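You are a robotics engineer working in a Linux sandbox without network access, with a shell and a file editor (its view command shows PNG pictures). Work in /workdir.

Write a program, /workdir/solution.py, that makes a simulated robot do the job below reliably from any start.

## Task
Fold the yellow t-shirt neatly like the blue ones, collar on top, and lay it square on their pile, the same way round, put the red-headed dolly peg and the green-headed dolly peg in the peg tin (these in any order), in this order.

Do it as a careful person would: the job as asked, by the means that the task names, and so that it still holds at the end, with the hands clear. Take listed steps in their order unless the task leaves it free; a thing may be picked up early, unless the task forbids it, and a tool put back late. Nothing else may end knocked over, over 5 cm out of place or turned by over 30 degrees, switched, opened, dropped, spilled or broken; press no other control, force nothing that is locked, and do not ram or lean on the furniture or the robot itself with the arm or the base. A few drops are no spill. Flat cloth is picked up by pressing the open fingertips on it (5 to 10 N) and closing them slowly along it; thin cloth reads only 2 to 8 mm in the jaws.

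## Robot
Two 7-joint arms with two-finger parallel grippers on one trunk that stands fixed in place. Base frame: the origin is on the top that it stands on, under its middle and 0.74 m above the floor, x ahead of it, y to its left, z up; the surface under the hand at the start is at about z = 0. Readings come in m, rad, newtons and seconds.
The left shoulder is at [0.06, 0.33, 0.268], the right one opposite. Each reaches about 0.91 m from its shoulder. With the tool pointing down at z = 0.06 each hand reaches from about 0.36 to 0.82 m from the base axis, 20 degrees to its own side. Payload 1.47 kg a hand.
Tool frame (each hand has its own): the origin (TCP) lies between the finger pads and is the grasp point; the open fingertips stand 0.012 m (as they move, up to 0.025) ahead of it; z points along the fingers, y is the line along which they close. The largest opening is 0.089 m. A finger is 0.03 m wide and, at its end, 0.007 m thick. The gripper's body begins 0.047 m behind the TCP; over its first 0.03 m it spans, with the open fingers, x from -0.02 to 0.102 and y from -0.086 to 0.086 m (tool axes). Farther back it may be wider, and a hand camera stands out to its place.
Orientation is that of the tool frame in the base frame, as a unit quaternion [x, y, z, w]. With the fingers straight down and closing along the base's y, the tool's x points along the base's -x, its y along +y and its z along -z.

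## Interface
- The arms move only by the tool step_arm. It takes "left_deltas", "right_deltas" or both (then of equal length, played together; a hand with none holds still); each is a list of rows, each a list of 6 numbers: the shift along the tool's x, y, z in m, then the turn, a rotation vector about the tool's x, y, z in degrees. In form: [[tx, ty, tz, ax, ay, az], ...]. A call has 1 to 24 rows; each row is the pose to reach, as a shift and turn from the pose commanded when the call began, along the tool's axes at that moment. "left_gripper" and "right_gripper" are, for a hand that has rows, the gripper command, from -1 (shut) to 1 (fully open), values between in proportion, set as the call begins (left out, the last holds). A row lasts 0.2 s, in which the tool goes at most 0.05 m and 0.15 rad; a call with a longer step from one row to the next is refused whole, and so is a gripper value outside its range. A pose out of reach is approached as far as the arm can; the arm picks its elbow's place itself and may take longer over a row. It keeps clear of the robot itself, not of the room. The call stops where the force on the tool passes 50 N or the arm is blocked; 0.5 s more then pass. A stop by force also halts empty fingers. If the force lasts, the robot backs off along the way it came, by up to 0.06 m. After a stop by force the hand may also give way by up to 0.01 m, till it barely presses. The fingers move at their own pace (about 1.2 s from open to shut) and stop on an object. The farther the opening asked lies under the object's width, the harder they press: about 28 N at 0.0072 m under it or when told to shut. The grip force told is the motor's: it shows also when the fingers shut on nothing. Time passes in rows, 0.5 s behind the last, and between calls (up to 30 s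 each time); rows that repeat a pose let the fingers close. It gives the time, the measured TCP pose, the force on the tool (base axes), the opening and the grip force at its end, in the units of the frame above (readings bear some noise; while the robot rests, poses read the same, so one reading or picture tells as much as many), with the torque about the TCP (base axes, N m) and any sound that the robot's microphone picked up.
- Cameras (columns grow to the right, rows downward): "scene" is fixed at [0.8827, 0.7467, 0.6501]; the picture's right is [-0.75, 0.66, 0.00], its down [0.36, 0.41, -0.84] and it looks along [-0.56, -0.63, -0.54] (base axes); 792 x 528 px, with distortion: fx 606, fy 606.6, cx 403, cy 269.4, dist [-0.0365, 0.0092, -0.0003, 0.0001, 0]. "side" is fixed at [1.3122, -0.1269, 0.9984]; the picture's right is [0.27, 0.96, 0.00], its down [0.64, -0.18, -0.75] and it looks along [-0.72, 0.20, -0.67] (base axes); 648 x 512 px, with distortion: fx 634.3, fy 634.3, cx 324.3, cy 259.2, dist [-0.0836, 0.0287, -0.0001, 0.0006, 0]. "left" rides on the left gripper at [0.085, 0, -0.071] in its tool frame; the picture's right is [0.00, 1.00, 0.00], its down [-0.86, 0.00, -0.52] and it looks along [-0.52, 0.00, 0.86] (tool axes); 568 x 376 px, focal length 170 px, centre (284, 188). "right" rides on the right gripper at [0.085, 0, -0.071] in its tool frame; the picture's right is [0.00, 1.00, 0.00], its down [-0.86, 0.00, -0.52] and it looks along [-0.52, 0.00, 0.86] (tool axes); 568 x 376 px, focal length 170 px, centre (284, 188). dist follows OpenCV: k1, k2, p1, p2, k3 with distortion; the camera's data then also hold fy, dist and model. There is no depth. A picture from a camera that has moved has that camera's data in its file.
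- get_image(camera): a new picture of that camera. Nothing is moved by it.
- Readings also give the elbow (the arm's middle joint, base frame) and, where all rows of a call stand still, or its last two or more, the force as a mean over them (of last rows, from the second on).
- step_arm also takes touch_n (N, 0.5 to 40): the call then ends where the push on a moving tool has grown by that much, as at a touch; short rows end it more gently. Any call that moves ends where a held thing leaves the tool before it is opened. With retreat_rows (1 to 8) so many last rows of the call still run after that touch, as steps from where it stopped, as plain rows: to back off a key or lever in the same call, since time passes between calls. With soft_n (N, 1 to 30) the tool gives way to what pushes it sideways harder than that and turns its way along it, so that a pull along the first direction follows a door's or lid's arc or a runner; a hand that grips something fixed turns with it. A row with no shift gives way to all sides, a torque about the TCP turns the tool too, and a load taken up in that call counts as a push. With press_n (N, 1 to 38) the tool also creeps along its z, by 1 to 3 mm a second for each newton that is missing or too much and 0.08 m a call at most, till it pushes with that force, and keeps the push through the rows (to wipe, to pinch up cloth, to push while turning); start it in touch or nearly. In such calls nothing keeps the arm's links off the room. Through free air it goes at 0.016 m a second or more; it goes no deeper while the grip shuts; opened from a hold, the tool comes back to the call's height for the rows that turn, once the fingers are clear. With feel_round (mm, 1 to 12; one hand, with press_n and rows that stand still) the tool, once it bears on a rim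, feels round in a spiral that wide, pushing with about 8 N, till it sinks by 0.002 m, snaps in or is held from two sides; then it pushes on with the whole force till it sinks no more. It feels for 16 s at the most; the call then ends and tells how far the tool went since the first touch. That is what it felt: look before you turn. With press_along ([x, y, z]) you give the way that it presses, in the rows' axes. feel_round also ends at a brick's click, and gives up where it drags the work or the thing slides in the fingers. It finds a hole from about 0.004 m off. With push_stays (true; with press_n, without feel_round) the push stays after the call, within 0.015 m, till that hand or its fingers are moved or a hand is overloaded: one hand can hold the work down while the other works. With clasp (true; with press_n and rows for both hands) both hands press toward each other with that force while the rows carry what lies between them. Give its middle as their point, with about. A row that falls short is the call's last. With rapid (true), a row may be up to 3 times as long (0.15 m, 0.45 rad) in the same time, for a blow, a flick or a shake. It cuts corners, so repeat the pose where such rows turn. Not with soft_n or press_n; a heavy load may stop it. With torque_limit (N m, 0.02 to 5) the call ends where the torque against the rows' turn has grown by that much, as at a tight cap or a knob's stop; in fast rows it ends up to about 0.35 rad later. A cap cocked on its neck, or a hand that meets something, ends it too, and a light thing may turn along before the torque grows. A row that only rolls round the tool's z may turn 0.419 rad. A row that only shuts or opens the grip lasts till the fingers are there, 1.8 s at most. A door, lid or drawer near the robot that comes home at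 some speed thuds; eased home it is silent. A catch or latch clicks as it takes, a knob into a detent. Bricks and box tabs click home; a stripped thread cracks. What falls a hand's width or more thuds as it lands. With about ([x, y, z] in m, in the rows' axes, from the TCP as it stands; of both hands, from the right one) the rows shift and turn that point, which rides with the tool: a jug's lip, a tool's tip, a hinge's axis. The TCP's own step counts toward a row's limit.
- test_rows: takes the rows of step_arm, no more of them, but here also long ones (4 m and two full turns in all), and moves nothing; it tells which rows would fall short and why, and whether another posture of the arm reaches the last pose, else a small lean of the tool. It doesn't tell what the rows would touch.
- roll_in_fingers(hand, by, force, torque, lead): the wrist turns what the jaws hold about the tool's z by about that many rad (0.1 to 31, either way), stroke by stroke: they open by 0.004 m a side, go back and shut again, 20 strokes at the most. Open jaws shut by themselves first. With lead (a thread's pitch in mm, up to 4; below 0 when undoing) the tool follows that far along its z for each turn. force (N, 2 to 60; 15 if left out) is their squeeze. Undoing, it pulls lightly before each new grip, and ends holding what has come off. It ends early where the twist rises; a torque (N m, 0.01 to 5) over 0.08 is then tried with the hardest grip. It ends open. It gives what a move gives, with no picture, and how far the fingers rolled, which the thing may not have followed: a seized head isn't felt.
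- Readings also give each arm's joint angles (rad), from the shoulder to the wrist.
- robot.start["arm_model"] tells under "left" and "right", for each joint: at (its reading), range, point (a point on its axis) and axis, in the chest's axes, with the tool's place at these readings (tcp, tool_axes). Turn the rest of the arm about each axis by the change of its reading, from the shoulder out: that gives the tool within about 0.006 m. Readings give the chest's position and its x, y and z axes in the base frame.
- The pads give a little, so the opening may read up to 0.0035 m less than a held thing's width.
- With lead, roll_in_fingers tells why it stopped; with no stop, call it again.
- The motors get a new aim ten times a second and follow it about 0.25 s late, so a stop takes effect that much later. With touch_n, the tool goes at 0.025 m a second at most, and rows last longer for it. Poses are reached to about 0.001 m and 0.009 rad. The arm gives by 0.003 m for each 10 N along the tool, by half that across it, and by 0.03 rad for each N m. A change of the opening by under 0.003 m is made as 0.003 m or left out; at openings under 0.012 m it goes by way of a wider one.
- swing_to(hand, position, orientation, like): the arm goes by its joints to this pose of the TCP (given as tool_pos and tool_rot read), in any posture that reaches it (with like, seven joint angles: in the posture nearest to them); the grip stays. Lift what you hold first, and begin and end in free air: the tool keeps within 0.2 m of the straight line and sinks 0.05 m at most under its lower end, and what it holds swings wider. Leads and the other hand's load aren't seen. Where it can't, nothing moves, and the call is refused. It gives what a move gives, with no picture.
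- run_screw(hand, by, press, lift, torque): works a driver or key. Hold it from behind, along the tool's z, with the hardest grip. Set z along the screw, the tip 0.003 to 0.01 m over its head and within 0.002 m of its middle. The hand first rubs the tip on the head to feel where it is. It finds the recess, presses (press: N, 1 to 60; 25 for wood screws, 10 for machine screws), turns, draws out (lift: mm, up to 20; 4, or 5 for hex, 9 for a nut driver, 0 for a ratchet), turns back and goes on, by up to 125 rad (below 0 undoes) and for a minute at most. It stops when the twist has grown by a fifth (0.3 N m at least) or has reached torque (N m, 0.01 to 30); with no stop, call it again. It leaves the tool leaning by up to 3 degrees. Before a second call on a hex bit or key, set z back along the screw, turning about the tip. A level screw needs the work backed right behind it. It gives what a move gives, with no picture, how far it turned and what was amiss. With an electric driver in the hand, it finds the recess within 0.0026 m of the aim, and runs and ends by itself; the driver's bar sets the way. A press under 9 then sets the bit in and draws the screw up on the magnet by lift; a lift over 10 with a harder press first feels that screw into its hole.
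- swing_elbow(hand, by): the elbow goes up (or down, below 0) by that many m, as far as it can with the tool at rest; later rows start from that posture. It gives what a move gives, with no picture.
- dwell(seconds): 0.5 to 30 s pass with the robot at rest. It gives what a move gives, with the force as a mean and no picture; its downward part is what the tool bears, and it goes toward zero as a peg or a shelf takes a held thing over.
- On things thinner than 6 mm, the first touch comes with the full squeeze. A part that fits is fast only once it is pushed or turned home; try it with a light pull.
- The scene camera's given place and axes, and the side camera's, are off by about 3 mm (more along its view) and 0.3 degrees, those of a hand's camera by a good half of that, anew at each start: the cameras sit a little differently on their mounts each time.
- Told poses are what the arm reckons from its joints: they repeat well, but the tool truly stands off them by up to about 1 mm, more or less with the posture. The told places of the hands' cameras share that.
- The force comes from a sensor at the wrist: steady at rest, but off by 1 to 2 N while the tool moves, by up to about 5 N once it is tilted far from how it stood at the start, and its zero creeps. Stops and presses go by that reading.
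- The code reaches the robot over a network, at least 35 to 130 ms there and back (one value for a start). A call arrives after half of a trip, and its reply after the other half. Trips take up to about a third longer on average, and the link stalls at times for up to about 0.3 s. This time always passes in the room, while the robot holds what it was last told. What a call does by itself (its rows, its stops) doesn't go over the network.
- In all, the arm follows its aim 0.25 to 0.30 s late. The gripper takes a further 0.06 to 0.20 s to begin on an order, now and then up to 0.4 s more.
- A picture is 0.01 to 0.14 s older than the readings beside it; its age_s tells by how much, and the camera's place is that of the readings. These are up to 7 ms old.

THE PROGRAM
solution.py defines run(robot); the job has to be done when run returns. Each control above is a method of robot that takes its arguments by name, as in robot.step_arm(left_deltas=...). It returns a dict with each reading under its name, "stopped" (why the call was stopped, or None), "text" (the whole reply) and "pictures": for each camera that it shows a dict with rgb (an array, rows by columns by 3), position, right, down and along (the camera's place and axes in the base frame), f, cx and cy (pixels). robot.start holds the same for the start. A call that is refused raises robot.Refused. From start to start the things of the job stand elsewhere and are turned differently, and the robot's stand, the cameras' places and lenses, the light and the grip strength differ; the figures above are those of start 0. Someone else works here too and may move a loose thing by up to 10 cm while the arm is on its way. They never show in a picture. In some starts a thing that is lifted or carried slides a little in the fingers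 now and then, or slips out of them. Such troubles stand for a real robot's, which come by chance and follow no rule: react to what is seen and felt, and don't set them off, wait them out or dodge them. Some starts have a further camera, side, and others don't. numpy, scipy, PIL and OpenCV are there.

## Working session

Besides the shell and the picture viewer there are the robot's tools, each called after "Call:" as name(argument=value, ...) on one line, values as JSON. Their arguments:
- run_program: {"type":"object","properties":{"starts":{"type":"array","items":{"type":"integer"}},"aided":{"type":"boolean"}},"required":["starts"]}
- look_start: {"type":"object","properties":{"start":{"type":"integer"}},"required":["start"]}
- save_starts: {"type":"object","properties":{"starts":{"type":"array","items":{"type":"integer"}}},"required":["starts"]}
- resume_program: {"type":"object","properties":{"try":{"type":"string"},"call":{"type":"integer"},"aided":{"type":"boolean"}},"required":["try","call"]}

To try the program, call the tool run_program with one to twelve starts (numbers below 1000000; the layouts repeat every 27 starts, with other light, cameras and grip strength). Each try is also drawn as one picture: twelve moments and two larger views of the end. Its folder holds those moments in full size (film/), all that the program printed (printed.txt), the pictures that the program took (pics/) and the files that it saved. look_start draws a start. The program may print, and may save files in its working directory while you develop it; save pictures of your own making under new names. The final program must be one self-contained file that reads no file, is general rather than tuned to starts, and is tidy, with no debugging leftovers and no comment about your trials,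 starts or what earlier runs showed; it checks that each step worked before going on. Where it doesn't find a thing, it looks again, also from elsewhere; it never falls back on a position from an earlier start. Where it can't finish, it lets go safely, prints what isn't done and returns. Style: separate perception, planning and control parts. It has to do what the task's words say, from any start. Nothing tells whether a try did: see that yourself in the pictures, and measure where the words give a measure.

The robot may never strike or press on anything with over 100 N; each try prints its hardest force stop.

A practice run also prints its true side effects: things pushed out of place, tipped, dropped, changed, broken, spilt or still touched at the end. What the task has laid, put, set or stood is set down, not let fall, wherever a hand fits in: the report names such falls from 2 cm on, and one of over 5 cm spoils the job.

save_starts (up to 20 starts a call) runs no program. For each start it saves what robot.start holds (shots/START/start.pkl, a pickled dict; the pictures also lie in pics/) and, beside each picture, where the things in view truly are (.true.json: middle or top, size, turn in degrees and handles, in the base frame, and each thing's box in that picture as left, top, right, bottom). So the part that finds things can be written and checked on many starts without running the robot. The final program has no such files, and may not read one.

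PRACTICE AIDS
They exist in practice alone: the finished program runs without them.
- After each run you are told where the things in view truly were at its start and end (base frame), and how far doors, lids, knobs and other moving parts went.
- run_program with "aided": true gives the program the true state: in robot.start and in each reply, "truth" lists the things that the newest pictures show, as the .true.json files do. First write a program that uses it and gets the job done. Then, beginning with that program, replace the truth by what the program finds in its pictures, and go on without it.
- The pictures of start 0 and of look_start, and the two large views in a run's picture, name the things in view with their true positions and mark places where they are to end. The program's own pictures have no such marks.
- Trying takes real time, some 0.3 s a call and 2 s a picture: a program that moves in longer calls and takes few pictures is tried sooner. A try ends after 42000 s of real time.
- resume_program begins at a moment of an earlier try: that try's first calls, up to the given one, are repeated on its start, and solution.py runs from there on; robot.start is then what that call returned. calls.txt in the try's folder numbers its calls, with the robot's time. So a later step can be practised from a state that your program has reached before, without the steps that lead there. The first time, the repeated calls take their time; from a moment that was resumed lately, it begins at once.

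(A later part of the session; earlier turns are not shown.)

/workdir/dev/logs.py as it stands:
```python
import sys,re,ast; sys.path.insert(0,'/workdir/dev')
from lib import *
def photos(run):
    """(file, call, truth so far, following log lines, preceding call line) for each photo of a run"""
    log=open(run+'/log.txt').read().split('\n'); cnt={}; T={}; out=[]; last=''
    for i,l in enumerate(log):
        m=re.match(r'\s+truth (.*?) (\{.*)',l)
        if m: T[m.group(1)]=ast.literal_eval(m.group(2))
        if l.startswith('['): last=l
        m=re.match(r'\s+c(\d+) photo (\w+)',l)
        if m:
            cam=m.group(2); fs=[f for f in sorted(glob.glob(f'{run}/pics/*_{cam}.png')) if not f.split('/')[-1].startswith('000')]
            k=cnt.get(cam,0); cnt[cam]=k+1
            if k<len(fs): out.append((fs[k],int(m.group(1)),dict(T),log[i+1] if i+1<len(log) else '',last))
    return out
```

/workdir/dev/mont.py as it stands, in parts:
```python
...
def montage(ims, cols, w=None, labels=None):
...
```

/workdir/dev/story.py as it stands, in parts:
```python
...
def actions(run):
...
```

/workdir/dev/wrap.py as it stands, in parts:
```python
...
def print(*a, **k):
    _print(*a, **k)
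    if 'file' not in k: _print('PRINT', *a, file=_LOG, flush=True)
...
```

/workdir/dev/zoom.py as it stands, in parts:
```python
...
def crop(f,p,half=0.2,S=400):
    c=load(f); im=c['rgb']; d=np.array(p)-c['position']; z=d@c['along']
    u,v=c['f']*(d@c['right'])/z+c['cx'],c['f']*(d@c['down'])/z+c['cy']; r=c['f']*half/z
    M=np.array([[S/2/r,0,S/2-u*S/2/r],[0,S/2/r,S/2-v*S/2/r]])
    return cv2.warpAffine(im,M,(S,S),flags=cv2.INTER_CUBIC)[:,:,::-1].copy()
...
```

View /workdir/tmp/a.png

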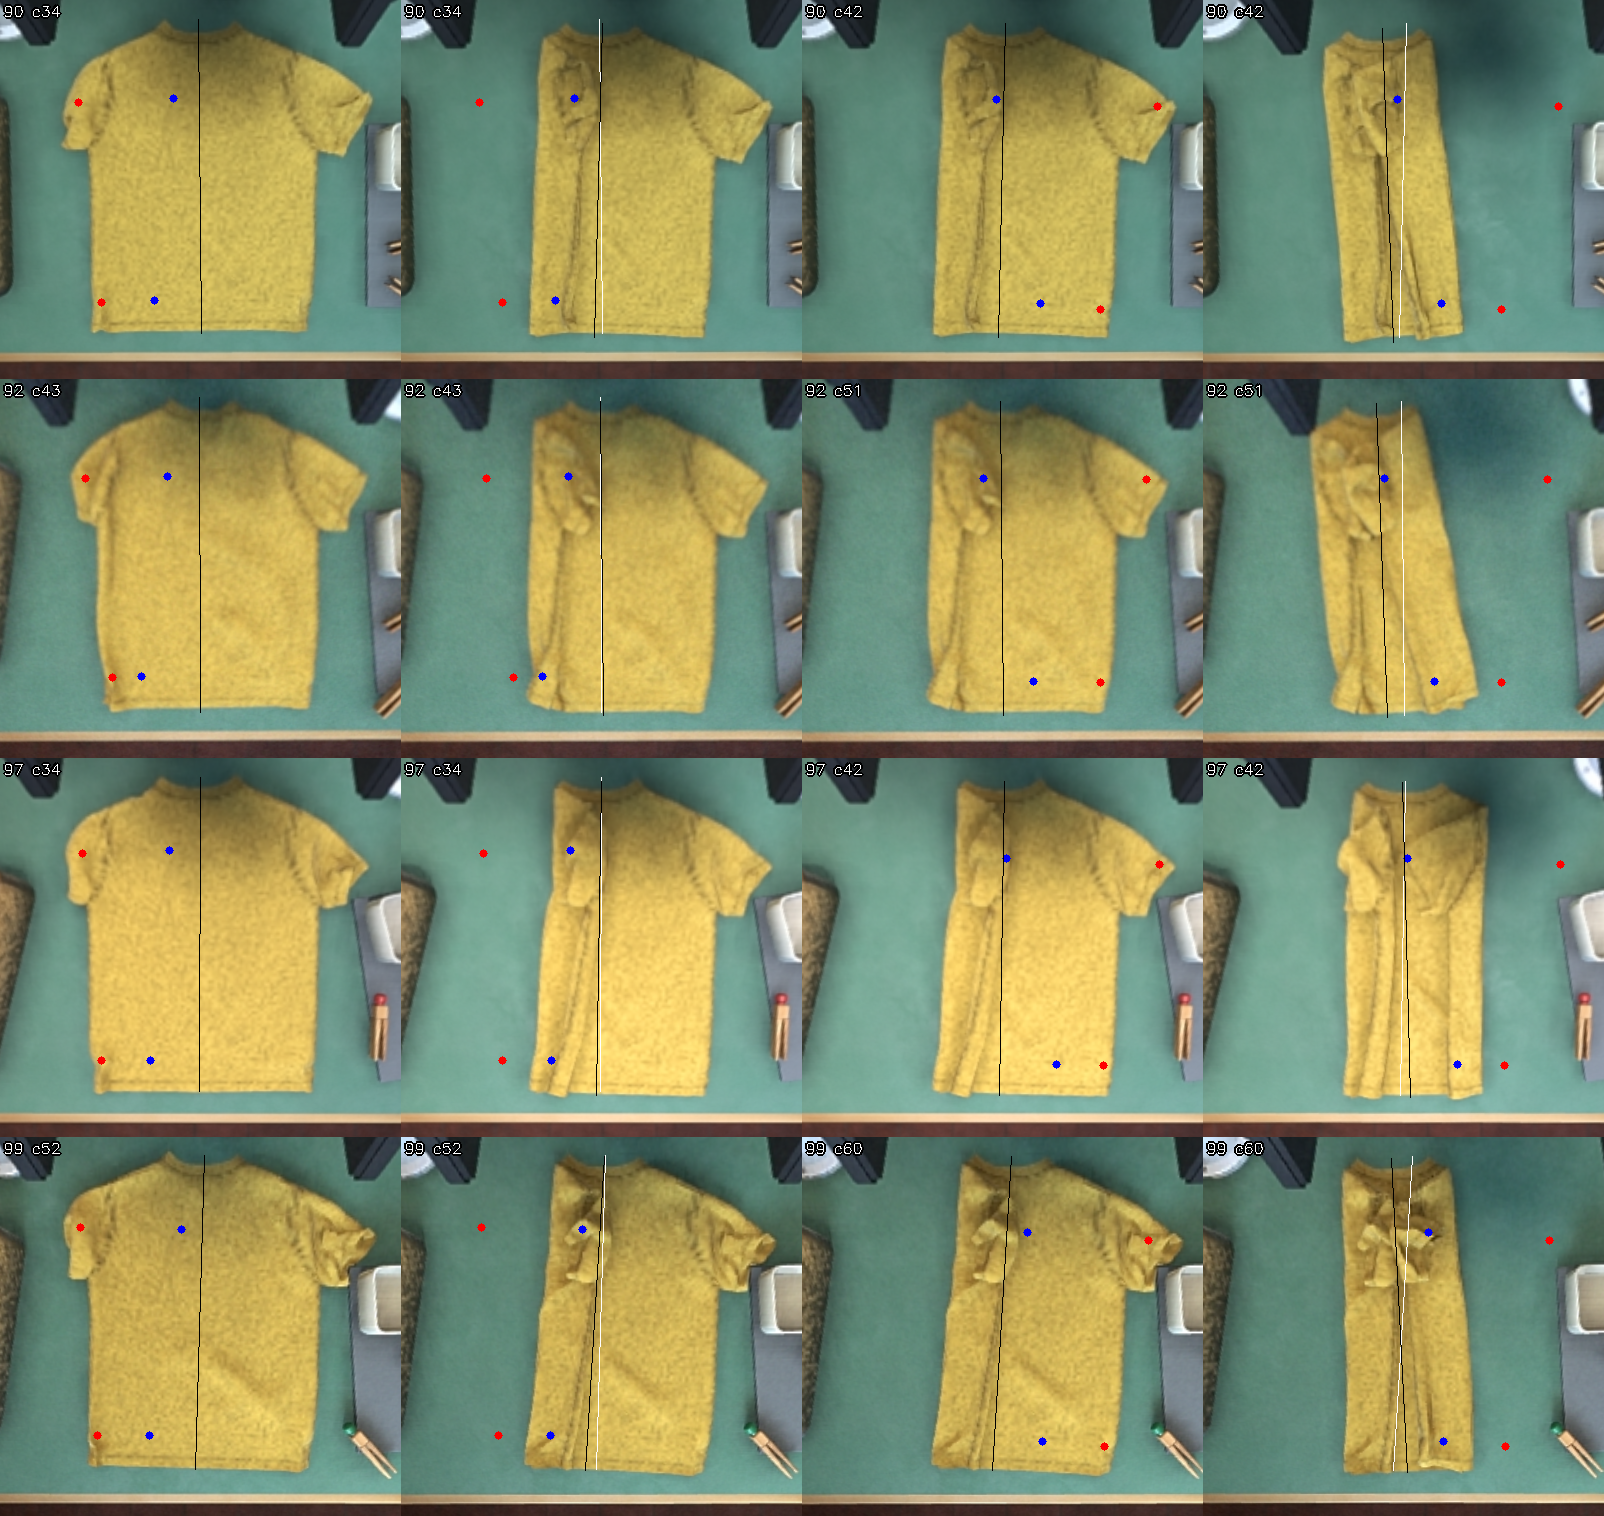

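```bash
cd /workdir && cat dev/wrap.py | head -80; ls runs/020_start90/pics | head -50; cat dev/zoom.py
```

```text
# ------------------------------------------------------------------ development add-on
import time as _time, pickle as _pickle
_LOG = open('log.txt', 'w')
def say(*a): print(*a, file=_LOG, flush=True)
def _things(rep):
    T = rep.get('truth', []); T = T if isinstance(T, list) else T['things']
    out = {}
    for t in T:
        if 'centre' in t and (t['name'] not in out or t['centre'][2] > out[t['name']]['centre'][2]): out[t['name']] = t
    return out
def _fmt(b):
    if isinstance(b, Box): return '(%.3f %.3f a%.0f L%.3f W%.3f)' % (*b.centre, heading(b.axis), b.length, b.width)
    if isinstance(b, Cloth): return 'cloth area %.3f hem %s body %s packet %s' % (b.area, _fmt(_F['find_hem'](b)), _fmt(_F['find_body'](b)), _fmt(_F['find_packet'](b)))
    if isinstance(b, dict): return str({k: np.round(v, 3).tolist() for k, v in b.items()})
    return str(b)
_F = {k: globals()[k] for k in ('find_hem', 'find_body', 'find_packet', 'find_cloth', 'find_pile', 'find_tin', 'find_peg', 'heads_in_tin')}
def _logged(name):
    def f(*a):
        t = _time.process_time(); r = _F[name](*a); say('      ', name, a[1] if name == 'find_peg' else '', _fmt(r), 'cpu %.2f' % (_time.process_time() - t)); return r
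    return f
for _k in ('find_cloth', 'find_pile', 'find_tin', 'find_peg', 'heads_in_tin'): globals()[_k] = _logged(_k)
class Enough(Exception): pass
class Spy:
    def __init__(s, robot):
        s.r = robot; s.start = robot.start; s.Refused = robot.Refused; s.n = 0; s.t0 = _time.time(); s.seen = {}; s.t = 0
    def where(s):
        import sys
        f, out = sys._getframe(2), []
        while f:
            n = f.f_code.co_name
            if not n.startswith(('_', '<')) and n not in ('run', 'achieve', 'do_shirt', 'spread', 'move', 'travel') and 'Job' in str(type(f.f_locals.get('self'))) + ('Job' if 'Arms' in str(type(f.f_locals.get('self'))) else '') and n not in out: out.append(n)
            f = f.f_back
        return '/'.join(out[::-1])
    def log(s, l, w):
        s.n += 1; s.t = l['t']
        say(f"[{_time.time()-s.t0:.0f}s t={l['t']:.1f} c{s.n}] {w}", *[f"{h[0]}:{np.round(l[h+'_tool_pos'],3)} F{np.round(l[h+'_contact_force'],1)} w{l[h+'_width']*1000:.1f} q{np.round(l[h+'_joint angles'][:3],1)}" for h in HANDS], (l['stopped'] or '')[:90])
        extra = [t for t in l['text'].split('\n') if t and not t.startswith(('left_', 'right_', 'chest', 't:', 'left joints allow', 'right joints allow'))]
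        if extra and not l['stopped']: say('     TEXT', ' | '.join(extra)[:400])
        return l
    cap = 1e9
    def step_arm(s, **a):
        if s.t > s.cap: raise Enough()
        return s.log(s.r.step_arm(**a), s.where())
    def swing_to(s, **a): return s.log(s.r.swing_to(**a), 'swing')
    def get_image(s, camera):
        r = s.r.get_image(camera=camera); s.n += 1
        for k, t in _things(r).items():
            d = {q: t[q] for q in ('centre', 'yaw', 'tilt', 'corners', 'own_corners', 'neck', 'lies_open', 'top_z') if q in t}
            d.update({q: t[q] for q in t if q not in d and q not in ('name', 'size', 'box', 'foot_top_z', 'box_px') and 'yellow' in k})
            if d != s.seen.get(k) and any(w in k for w in ('shirt', 'peg')) and 'board' not in k: say('     truth', k, d)
            s.seen[k] = d
        say(f'   c{s.n} photo {camera}')
        return r
def _snap_after(name, cams):
    old = getattr(Arms, name)
    def f(self, *a, **k):
        try: return old(self, *a, **k)
        finally:
            for c in cams:
                if c in self.robot.start['pictures'] or c == 'scene': self.robot.get_image(camera=c)
    setattr(Arms, name, f)
_print = print
def print(*a, **k):
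    _print(*a, **k)
    if 'file' not in k: _print('PRINT', *a, file=_LOG, flush=True)
_run = run
def layout_of(robot):
    c = np.array(_things(robot.start)['yellow t-shirt']['centre'][:2])
    return int(np.linalg.norm(np.array(TINS) - c, axis=1).argmin())
000_left.json
000_left.png
000_right.json
000_right.png
000_scene.json
000_scene.png
000_side.json
000_side.png
004_left.json
004_left.png
005_right.json
005_right.png
007_left.json
007_left.png
008_left.json
008_left.png
010_right.json
010_right.png
017_scene.json
017_scene.png
019_scene.json
019_scene.png
021_scene.json
021_scene.png
024_right.json
024_right.png
031_scene.json
031_scene.png
033_scene.json
033_scene.png
035_scene.json
035_scene.png
039_right.json
039_right.png
045_scene.json
045_scene.png
049_right.json
049_right.png
055_scene.json
055_scene.png
059_right.json
059_right.png
065_scene.json
065_scene.png
069_right.json
069_right.png
078_right.json
078_right.png
081_left.json
081_left.png
"""zoom.py RUN_START:pic,pic ... : crops round the pile"""
import sys; sys.path.insert(0,'/workdir/dev')
from story import *
def crop(f,p,half=0.2,S=400):
    c=load(f); im=c['rgb']; d=np.array(p)-c['position']; z=d@c['along']
    u,v=c['f']*(d@c['right'])/z+c['cx'],c['f']*(d@c['down'])/z+c['cy']; r=c['f']*half/z
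    M=np.array([[S/2/r,0,S/2-u*S/2/r],[0,S/2/r,S/2-v*S/2/r]])
    return cv2.warpAffine(im,M,(S,S),flags=cv2.INTER_CUBIC)[:,:,::-1].copy()
if __name__=='__main__':
    ims=[];lab=[]
    for a in sys.argv[2:]:
        run,ps=a.split(':'); n=int(run.split('start')[1]); t=T_of(n%27)['folded blue t-shirt']['centre']
        for q in ps.split(','):
            f=glob.glob(f'/workdir/runs/{run}/pics/{int(q):03d}_*.png')[0]
            ims.append(crop(f,[t[0],t[1],0.12])); lab.append(f'{n} {q}')
    cv2.imwrite('/workdir/tmp/a.png',montage(ims,int(sys.argv[1]),None,lab))
```

```bash
cd /workdir && cat > dev/foldscene.py <<'EOF'
import sys; sys.path.insert(0,'/workdir/dev')
from story import *
from zoom import crop
ims=[];lab=[]
for a in sys.argv[2:]:
    n,k=a.split(':'); run=f'/workdir/runs/{sys.argv[1]}_start{n}'; A=actions(run); P=photos(run)
    c=[c for a,c,_ in A if a=='fold'][int(k)]
    s=[p for p in P if p[0].endswith('scene.png') and p[1]>c][0]
    y=s[2]['yellow t-shirt']['centre'][1]
    ims.append(crop(s[0],[0.27,y,0.02],0.2,530)); lab.append(a)
cv2.imwrite('/workdir/tmp/a.png',montage(ims,3,None,lab))
EOF
python3 dev/foldscene.py 020 90:1 92:1 99:1 97:0 86:0 99:0 81:1 97:1 96:0
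```

```text
(no output)
```

View /workdir/tmp/a.png

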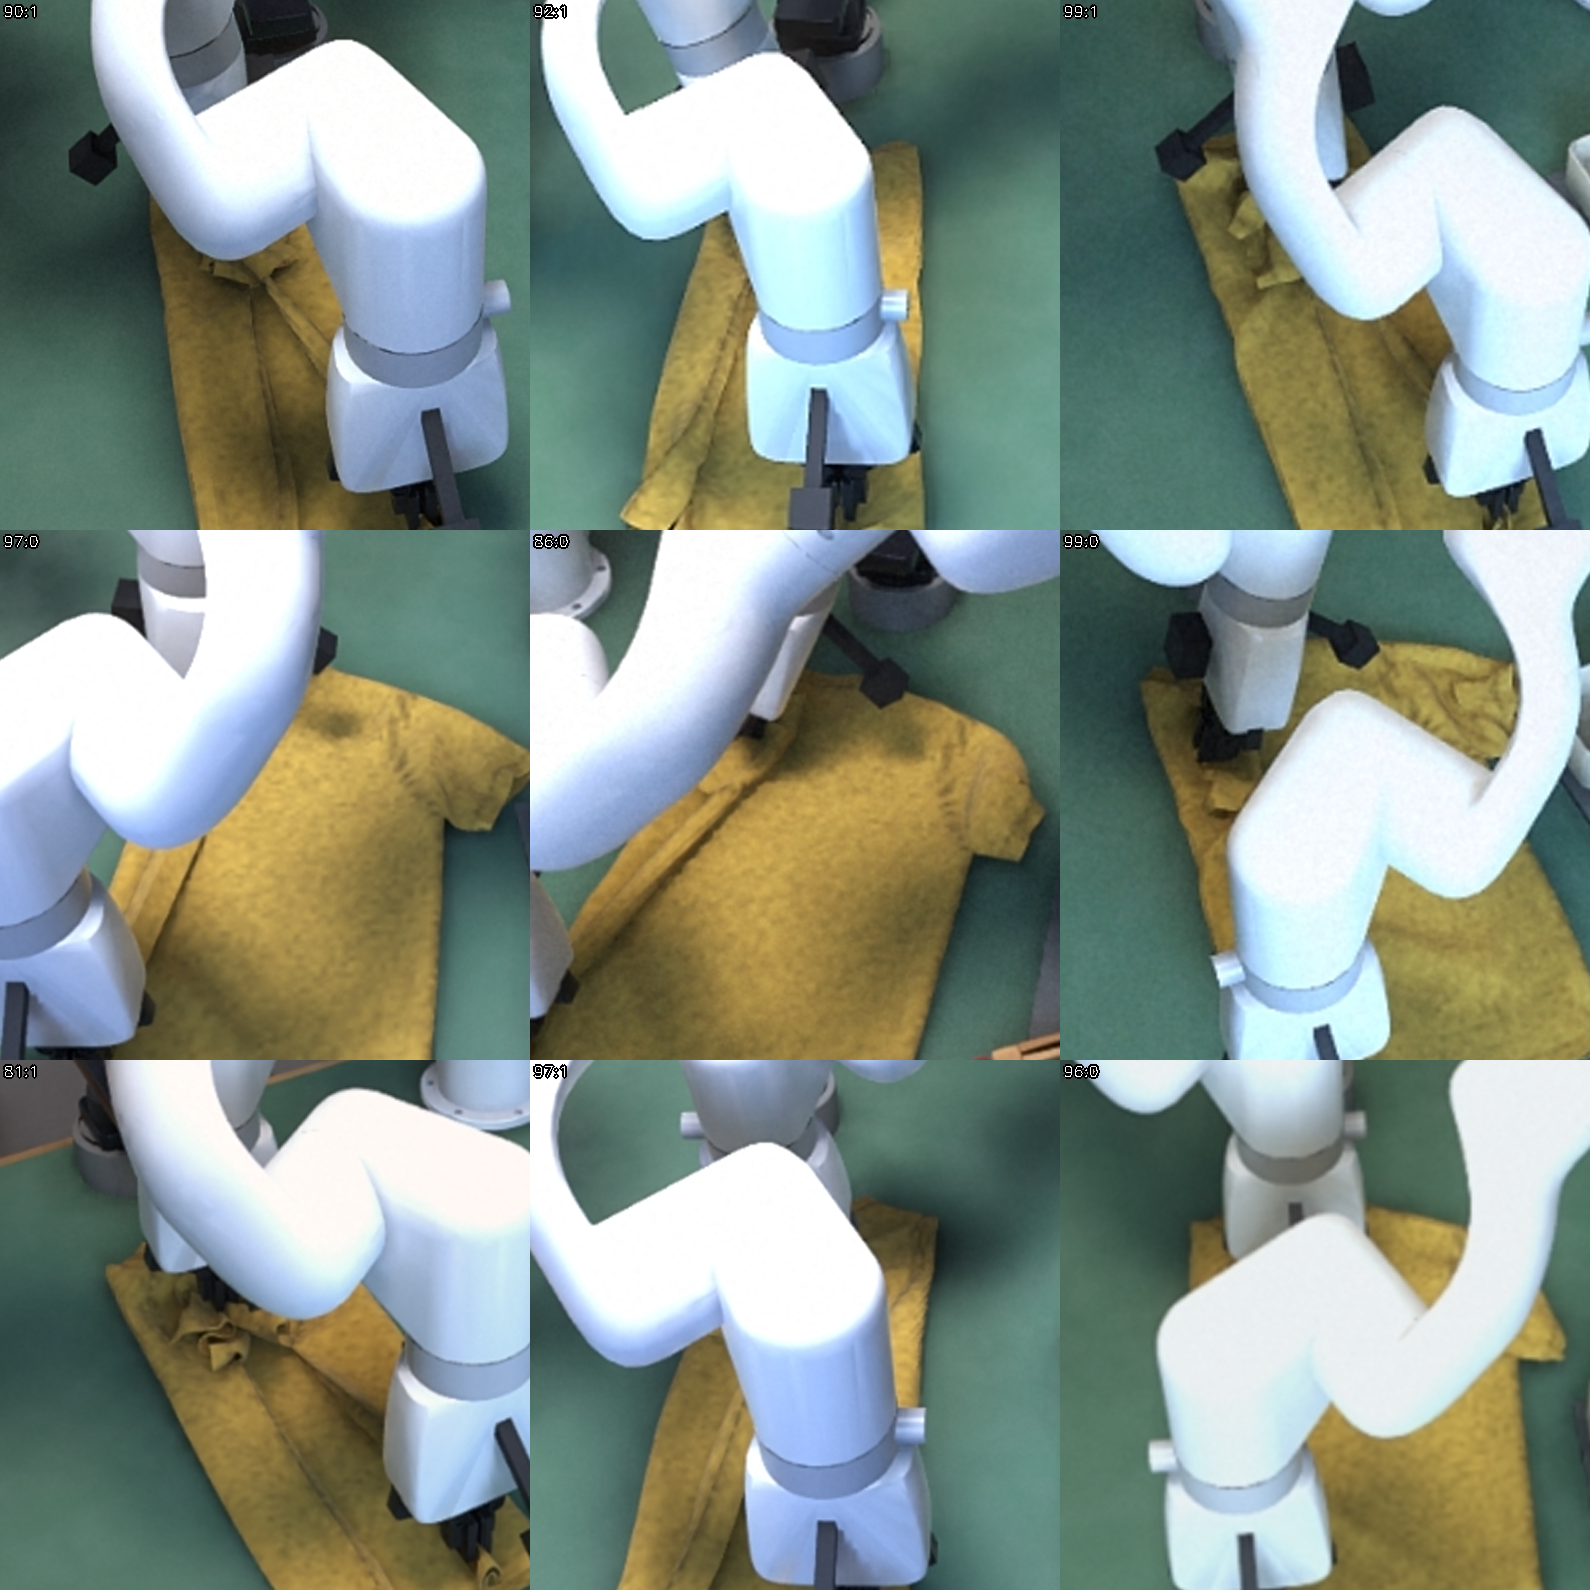

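```bash
cd /workdir && cat > /tmp/t.py <<'EOF'
import sys; sys.path.insert(0,'/workdir/dev')
from story import *
for a in '90:1 92:1 99:1 97:0 86:0 99:0 105:0 92:0 81:1 97:1 96:0'.split():
    n,k=a.split(':'); run=f'/workdir/runs/020_start{n}'; A=actions(run); P=photos(run)
    c=[c for a,c,_ in A if a=='fold'][int(k)]
    i=[i for i,p in enumerate(P) if p[1]>c][0]
    print(a)
    for p in P[i-1:i+2]:
        t=p[2]['yellow t-shirt']; print('   ',p[1],{k:v for k,v in t.items() if k in('centre','neck','own_corners','corners','top_middle')} if a=='90:1' and p is P[i-1] else [v for k,v in t.items() if k in('centre','neck','own_corners','corners','top_middle')])
print(t)
EOF
python3 /tmp/t.py; grep -n "c4[2-7]\]" runs/020_start90/log.txt | cut -c1-300
```

```text
90:1
    41 {'centre': [0.313, -0.027, 0.006], 'corners': [[0.118, -0.13, 0.004], [0.534, -0.15, 0.002], [0.543, 0.095, 0.005], [0.22, 0.188, 0.01]], 'own_corners': [[0.543, 0.095, 0.005], [0.528, -0.094, 0.018], [0.238, -0.081, 0.018], [0.224, 0.176, 0.014]], 'neck': [0.115, -0.054, 0.002]}
    46 [[0.315, -0.058, 0.008], [[0.122, 0.018, 0.003], [0.122, -0.129, 0.005], [0.54, -0.137, 0.002], [0.535, 0.025, 0.012]], [[0.53, 0.008, 0.028], [0.533, -0.081, 0.018], [0.243, -0.085, 0.011], [0.21, -0.05, 0.023]], [0.119, -0.051, 0.002]]
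    49 [[0.317, -0.075, 0.009], [[0.119, -0.015, 0.004], [0.131, -0.161, 0.004], [0.543, -0.136, 0.002], [0.531, 0.03, 0.007]], [[0.537, -0.026, 0.024], [0.534, -0.08, 0.019], [0.247, -0.111, 0.015], [0.198, -0.07, 0.022]], [0.122, -0.085, 0.002]]
92:1
    50 [[0.307, 0.056, 0.006], [[0.119, -0.059, 0.005], [0.523, -0.065, 0.003], [0.534, 0.175, 0.002], [0.211, 0.268, 0.002]], [[0.534, 0.175, 0.002], [0.512, -0.07, 0.016], [0.231, 0.001, 0.02], [0.204, 0.26, 0.002]], [0.111, 0.034, 0.003]]
    55 [[0.308, 0.021, 0.008], [[0.102, 0.08, 0.002], [0.121, -0.059, 0.006], [0.524, -0.061, 0.003], [0.52, 0.135, 0.005]], [[0.53, 0.078, 0.036], [0.514, -0.066, 0.017], [0.234, -0.004, 0.008], [0.203, 0.035, 0.016]], [0.112, 0.033, 0.003]]
    58 [[0.311, 0.004, 0.008], [[0.101, 0.043, 0.002], [0.133, -0.094, 0.005], [0.529, -0.059, 0.003], [0.513, 0.137, 0.006]], [[0.533, 0.068, 0.015], [0.519, -0.065, 0.016], [0.241, -0.028, 0.013], [0.198, 0.003, 0.03]], [0.116, -0.003, 0.005]]
99:1
    59 [[0.303, -0.019, 0.006], [[0.088, -0.096, 0.002], [0.519, -0.153, 0.012], [0.534, 0.092, 0.002], [0.211, 0.19, 0.012]], [[0.534, 0.092, 0.002], [0.521, -0.105, 0.014], [0.195, -0.085, 0.014], [0.216, 0.175, 0.009]], [0.106, -0.048, 0.002]]
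    64 [[0.305, -0.043, 0.008], [[0.092, -0.097, 0.002], [0.529, -0.135, 0.013], [0.531, 0.032, 0.002], [0.115, 0.03, 0.007]], [[0.528, -0.002, 0.025], [0.528, -0.088, 0.014], [0.199, -0.086, 0.016], [0.205, 0.009, 0.023]], [0.109, -0.049, 0.002]]
    67 [[0.304, -0.056, 0.008], [[0.109, 0.007, 0.005], [0.112, -0.138, 0.007], [0.53, -0.135, 0.013], [0.527, 0.04, 0.012]], [[0.519, -0.034, 0.014], [0.528, -0.087, 0.014], [0.202, -0.107, 0.013], [0.197, -0.011, 0.02]], [0.109, -0.073, 0.002]]
97:0
    33 [[0.306, 0.037, 0.005], [[0.21, 0.26, 0.006], [0.164, -0.132, 0.014], [0.53, -0.113, 0.002], [0.532, 0.189, 0.003]], [[0.532, 0.189, 0.003], [0.53, -0.113, 0.002], [0.223, -0.118, 0.007], [0.21, 0.26, 0.006]], [0.107, 0.03, 0.002]]
    38 [[0.308, 0.057, 0.007], [[0.098, -0.024, 0.002], [0.529, -0.061, 0.013], [0.54, 0.178, 0.003], [0.211, 0.262, 0.007]], [[0.54, 0.178, 0.003], [0.527, -0.05, 0.018], [0.214, 0.0, 0.009], [0.211, 0.262, 0.007]], [0.111, 0.029, 0.002]]
    41 [[0.309, 0.06, 0.007], [[0.098, -0.023, 0.002], [0.526, -0.065, 0.014], [0.539, 0.178, 0.002], [0.211, 0.262, 0.007]], [[0.539, 0.178, 0.002], [0.526, -0.037, 0.024], [0.22, 0.0, 0.014], [0.211, 0.262, 0.007]], [0.111, 0.029, 0.002]]
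86:0
    45 [[0.308, -0.037, 0.005], [[0.146, -0.194, 0.004], [0.526, -0.199, 0.002], [0.536, 0.111, 0.002], [0.174, 0.139, 0.01]], [[0.536, 0.111, 0.002], [0.526, -0.199, 0.002], [0.218, -0.245, 0.015], [0.236, 0.135, 0.012]], [0.113, -0.035, 0.003]]
    50 [[0.312, -0.018, 0.007], [[0.099, -0.089, 0.008], [0.535, -0.152, 0.003], [0.541, 0.111, 0.003], [0.18, 0.137, 0.011]], [[0.541, 0.111, 0.003], [0.522, -0.154, 0.01], [0.204, -0.092, 0.016], [0.242, 0.132, 0.012]], [0.116, -0.039, 0.002]]
    53 [[0.313, -0.014, 0.007], [[0.099, -0.087, 0.008], [0.534, -0.142, 0.002], [0.541, 0.111, 0.003], [0.18, 0.138, 0.01]], [[0.541, 0.111, 0.003], [0.528, -0.116, 0.026], [0.208, -0.075, 0.021], [0.242, 0.132, 0.012]], [0.115, -0.036, 0.002]]
99:0
    51 [[0.3, -0.042, 0.005], [[0.157, -0.221, 0.01], [0.518, -0.204, 0.002], [0.528, 0.102, 0.002], [0.203, 0.192, 0.012]], [[0.528, 0.102, 0.002], [0.518, -0.204, 0.002], [0.217, -0.217, 0.001], [0.209, 0.177, 0.009]], [0.103, -0.048, 0.002]]
    56 [[0.302, -0.021, 0.006], [[0.088, -0.096, 0.002], [0.519, -0.157, 0.008], [0.534, 0.092, 0.002], [0.211, 0.19, 0.012]], [[0.534, 0.092, 0.002], [0.512, -0.127, 0.016], [0.201, -0.086, 0.006], [0.216, 0.175, 0.009]], [0.106, -0.049, 0.002]]
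    59 [[0.303, -0.019, 0.006], [[0.088, -0.096, 0.002], [0.519, -0.153, 0.012], [0.534, 0.092, 0.002], [0.211, 0.19, 0.012]], [[0.534, 0.092, 0.002], [0.521, -0.105, 0.014], [0.195, -0.085, 0.014], [0.216, 0.175, 0.009]], [0.106, -0.048, 0.002]]
105:0
    42 [[0.294, -0.009, 0.006], [[0.136, 0.136, 0.019], [0.154, -0.194, 0.007], [0.516, -0.165, 0.002], [0.522, 0.135, 0.002]], [[0.522, 0.135, 0.002], [0.513, -0.155, 0.002], [0.199, -0.157, 0.003], [0.229, 0.171, 0.001]], [0.098, -0.01, 0.002]]
    47 [[0.295, 0.013, 0.008], [[0.082, -0.06, 0.002], [0.508, -0.115, 0.006], [0.524, 0.129, 0.002], [0.15, 0.144, 0.016]], [[0.524, 0.129, 0.002], [0.509, -0.082, 0.021], [0.188, -0.035, 0.006], [0.234, 0.171, 0.001]], [0.101, -0.01, 0.002]]
    50 [[0.296, 0.015, 0.008], [[0.082, -0.06, 0.002], [0.504, -0.116, 0.003], [0.524, 0.128, 0.002], [0.15, 0.144, 0.016]], [[0.524, 0.128, 0.002], [0.511, -0.068, 0.017], [0.188, -0.035, 0.009], [0.234, 0.171, 0.001]], [0.101, -0.01, 0.002]]
92:0
    42 [[0.304, 0.043, 0.005], [[0.202, 0.269, 0.002], [0.161, -0.124, 0.003], [0.521, -0.106, 0.01], [0.528, 0.184, 0.002]], [[0.528, 0.184, 0.002], [0.519, -0.102, 0.002], [0.226, -0.125, 0.001], [0.195, 0.26, 0.001]], [0.108, 0.037, 0.003]]
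    47 [[0.307, 0.054, 0.007], [[0.119, -0.059, 0.005], [0.52, -0.061, 0.002], [0.534, 0.175, 0.002], [0.211, 0.268, 0.002]], [[0.534, 0.175, 0.002], [0.51, -0.063, 0.013], [0.225, -0.02, 0.011], [0.204, 0.26, 0.002]], [0.111, 0.034, 0.003]]
    50 [[0.307, 0.056, 0.006], [[0.119, -0.059, 0.005], [0.523, -0.065, 0.003], [0.534, 0.175, 0.002], [0.211, 0.268, 0.002]], [[0.534, 0.175, 0.002], [0.512, -0.07, 0.016], [0.231, 0.001, 0.02], [0.204, 0.26, 0.002]], [0.111, 0.034, 0.003]]
81:1
    41 [[0.322, 0.037, 0.006], [[0.13, -0.072, 0.01], [0.545, -0.086, 0.01], [0.551, 0.165, 0.005], [0.191, 0.2, 0.006]], [[0.551, 0.165, 0.005], [0.545, -0.034, 0.017], [0.247, -0.024, 0.024], [0.242, 0.221, 0.01]], [0.124, 0.014, 0.002]]
    46 [[0.325, 0.008, 0.008], [[0.138, 0.1, 0.009], [0.135, -0.069, 0.01], [0.552, -0.075, 0.01], [0.552, 0.084, 0.011]], [[0.547, 0.047, 0.021], [0.55, -0.023, 0.017], [0.247, -0.027, 0.018], [0.236, -0.008, 0.014]], [0.129, 0.016, 0.002]]
    49 [[0.325, 0.005, 0.008], [[0.134, 0.094, 0.004], [0.135, -0.07, 0.01], [0.552, -0.075, 0.01], [0.549, 0.092, 0.005]], [[0.544, 0.021, 0.019], [0.549, -0.023, 0.018], [0.246, -0.055, 0.016], [0.239, -0.027, 0.025]], [0.129, 0.015, 0.002]]
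97:1
    41 [[0.309, 0.06, 0.007], [[0.098, -0.023, 0.002], [0.526, -0.065, 0.014], [0.539, 0.178, 0.002], [0.211, 0.262, 0.007]], [[0.539, 0.178, 0.002], [0.526, -0.037, 0.024], [0.22, 0.0, 0.014], [0.211, 0.262, 0.007]], [0.111, 0.029, 0.002]]
    46 [[0.312, 0.045, 0.008], [[0.138, 0.146, 0.012], [0.101, -0.023, 0.002], [0.533, -0.05, 0.013], [0.535, 0.139, 0.01]], [[0.538, 0.111, 0.023], [0.532, -0.021, 0.025], [0.224, 0.001, 0.014], [0.202, 0.039, 0.014]], [0.115, 0.03, 0.002]]
    49 [[0.312, 0.04, 0.008], [[0.138, 0.146, 0.011], [0.101, -0.023, 0.002], [0.533, -0.05, 0.013], [0.533, 0.139, 0.012]], [[0.536, 0.095, 0.019], [0.531, -0.03, 0.02], [0.228, -0.034, 0.022], [0.205, 0.032, 0.008]], [0.115, 0.03, 0.002]]
96:0
    33 [[0.32, -0.007, 0.004], [[0.176, 0.175, 0.011], [0.188, -0.192, 0.01], [0.544, -0.164, 0.002], [0.549, 0.14, 0.005]], [[0.549, 0.14, 0.005], [0.544, -0.164, 0.002], [0.238, -0.188, 0.009], [0.229, 0.138, 0.001]], [0.121, -0.005, 0.002]]
    38 [[0.325, 0.015, 0.006], [[0.185, 0.17, 0.012], [0.137, -0.092, 0.014], [0.552, -0.089, 0.007], [0.557, 0.136, 0.007]], [[0.557, 0.136, 0.007], [0.535, -0.072, 0.013], [0.239, -0.01, 0.01], [0.237, 0.133, 0.001]], [0.127, -0.01, 0.002]]
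    41 [[0.325, 0.015, 0.006], [[0.184, 0.17, 0.012], [0.136, -0.094, 0.011], [0.549, -0.094, 0.013], [0.557, 0.136, 0.007]], [[0.557, 0.136, 0.007], [0.542, -0.036, 0.025], [0.241, -0.011, 0.009], [0.237, 0.133, 0.001]], [0.127, -0.01, 0.002]]
{'centre': [0.325, 0.015, 0.006], 'corners': [[0.184, 0.17, 0.012], [0.136, -0.094, 0.011], [0.549, -0.094, 0.013], [0.557, 0.136, 0.007]], 'own_corners': [[0.557, 0.136, 0.007], [0.542, -0.036, 0.025], [0.241, -0.011, 0.009], [0.237, 0.133, 0.001]], 'neck': [0.127, -0.01, 0.002], 'lies_open': 0.71, 'top_z': 0.034}
67:[2356s t=74.6 c42] fold_side/fold/pinch/press l:[0.216 0.162 0.033] F[-0.2  0.2  0.1] w29.6 q[ 0.1 -0.4  0.9] r:[0.501 0.081 0.033] F[-0.6 -0.6 -0.1] w30.4 q[ 1.   0.7 -0.3] 
68:[2392s t=75.8 c43] fold_side/fold/pinch/press/stay l:[0.218 0.162 0.029] F[-0.2  0.7  5.1] w30.0 q[ 0.1 -0.4  1. ] r:[0.501 0.082 0.027] F[-2.  -1.4  6.4] w30.9 q[ 1.   0.7 -0.3] 
69:[2479s t=78.2 c44] fold_side/fold/pinch/stay l:[0.219 0.161 0.028] F[-0.7  0.5 11.6] w3.6 q[ 0.1 -0.4  0.9] r:[0.503 0.082 0.027] F[-0.4 -0.6  4.4] w4.0 q[ 1.   0.7 -0.3] 
70:[2609s t=81.5 c45] fold_side/fold/f/carry_cloth l:[ 0.209 -0.064  0.041] F[0.2 0.8 1.9] w3.6 q[-0.9 -0.5  2.2] r:[ 0.495 -0.002  0.04 ] F[-0.8 -0.4  0.5] w4.0 q[ 0.9  0.5 -0.3] 
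73:[2728s t=84.7 c47] fold_side/fold/release l:[ 0.209 -0.093  0.129] F[-0.3  0.   0. ] w34.9 q[-0.8 -0.3  2. ] r:[ 0.495 -0.032  0.13 ] F[-0.5 -0.2 -0.4] w34.9 q[ 0.9  0.3 -0.3] 
```

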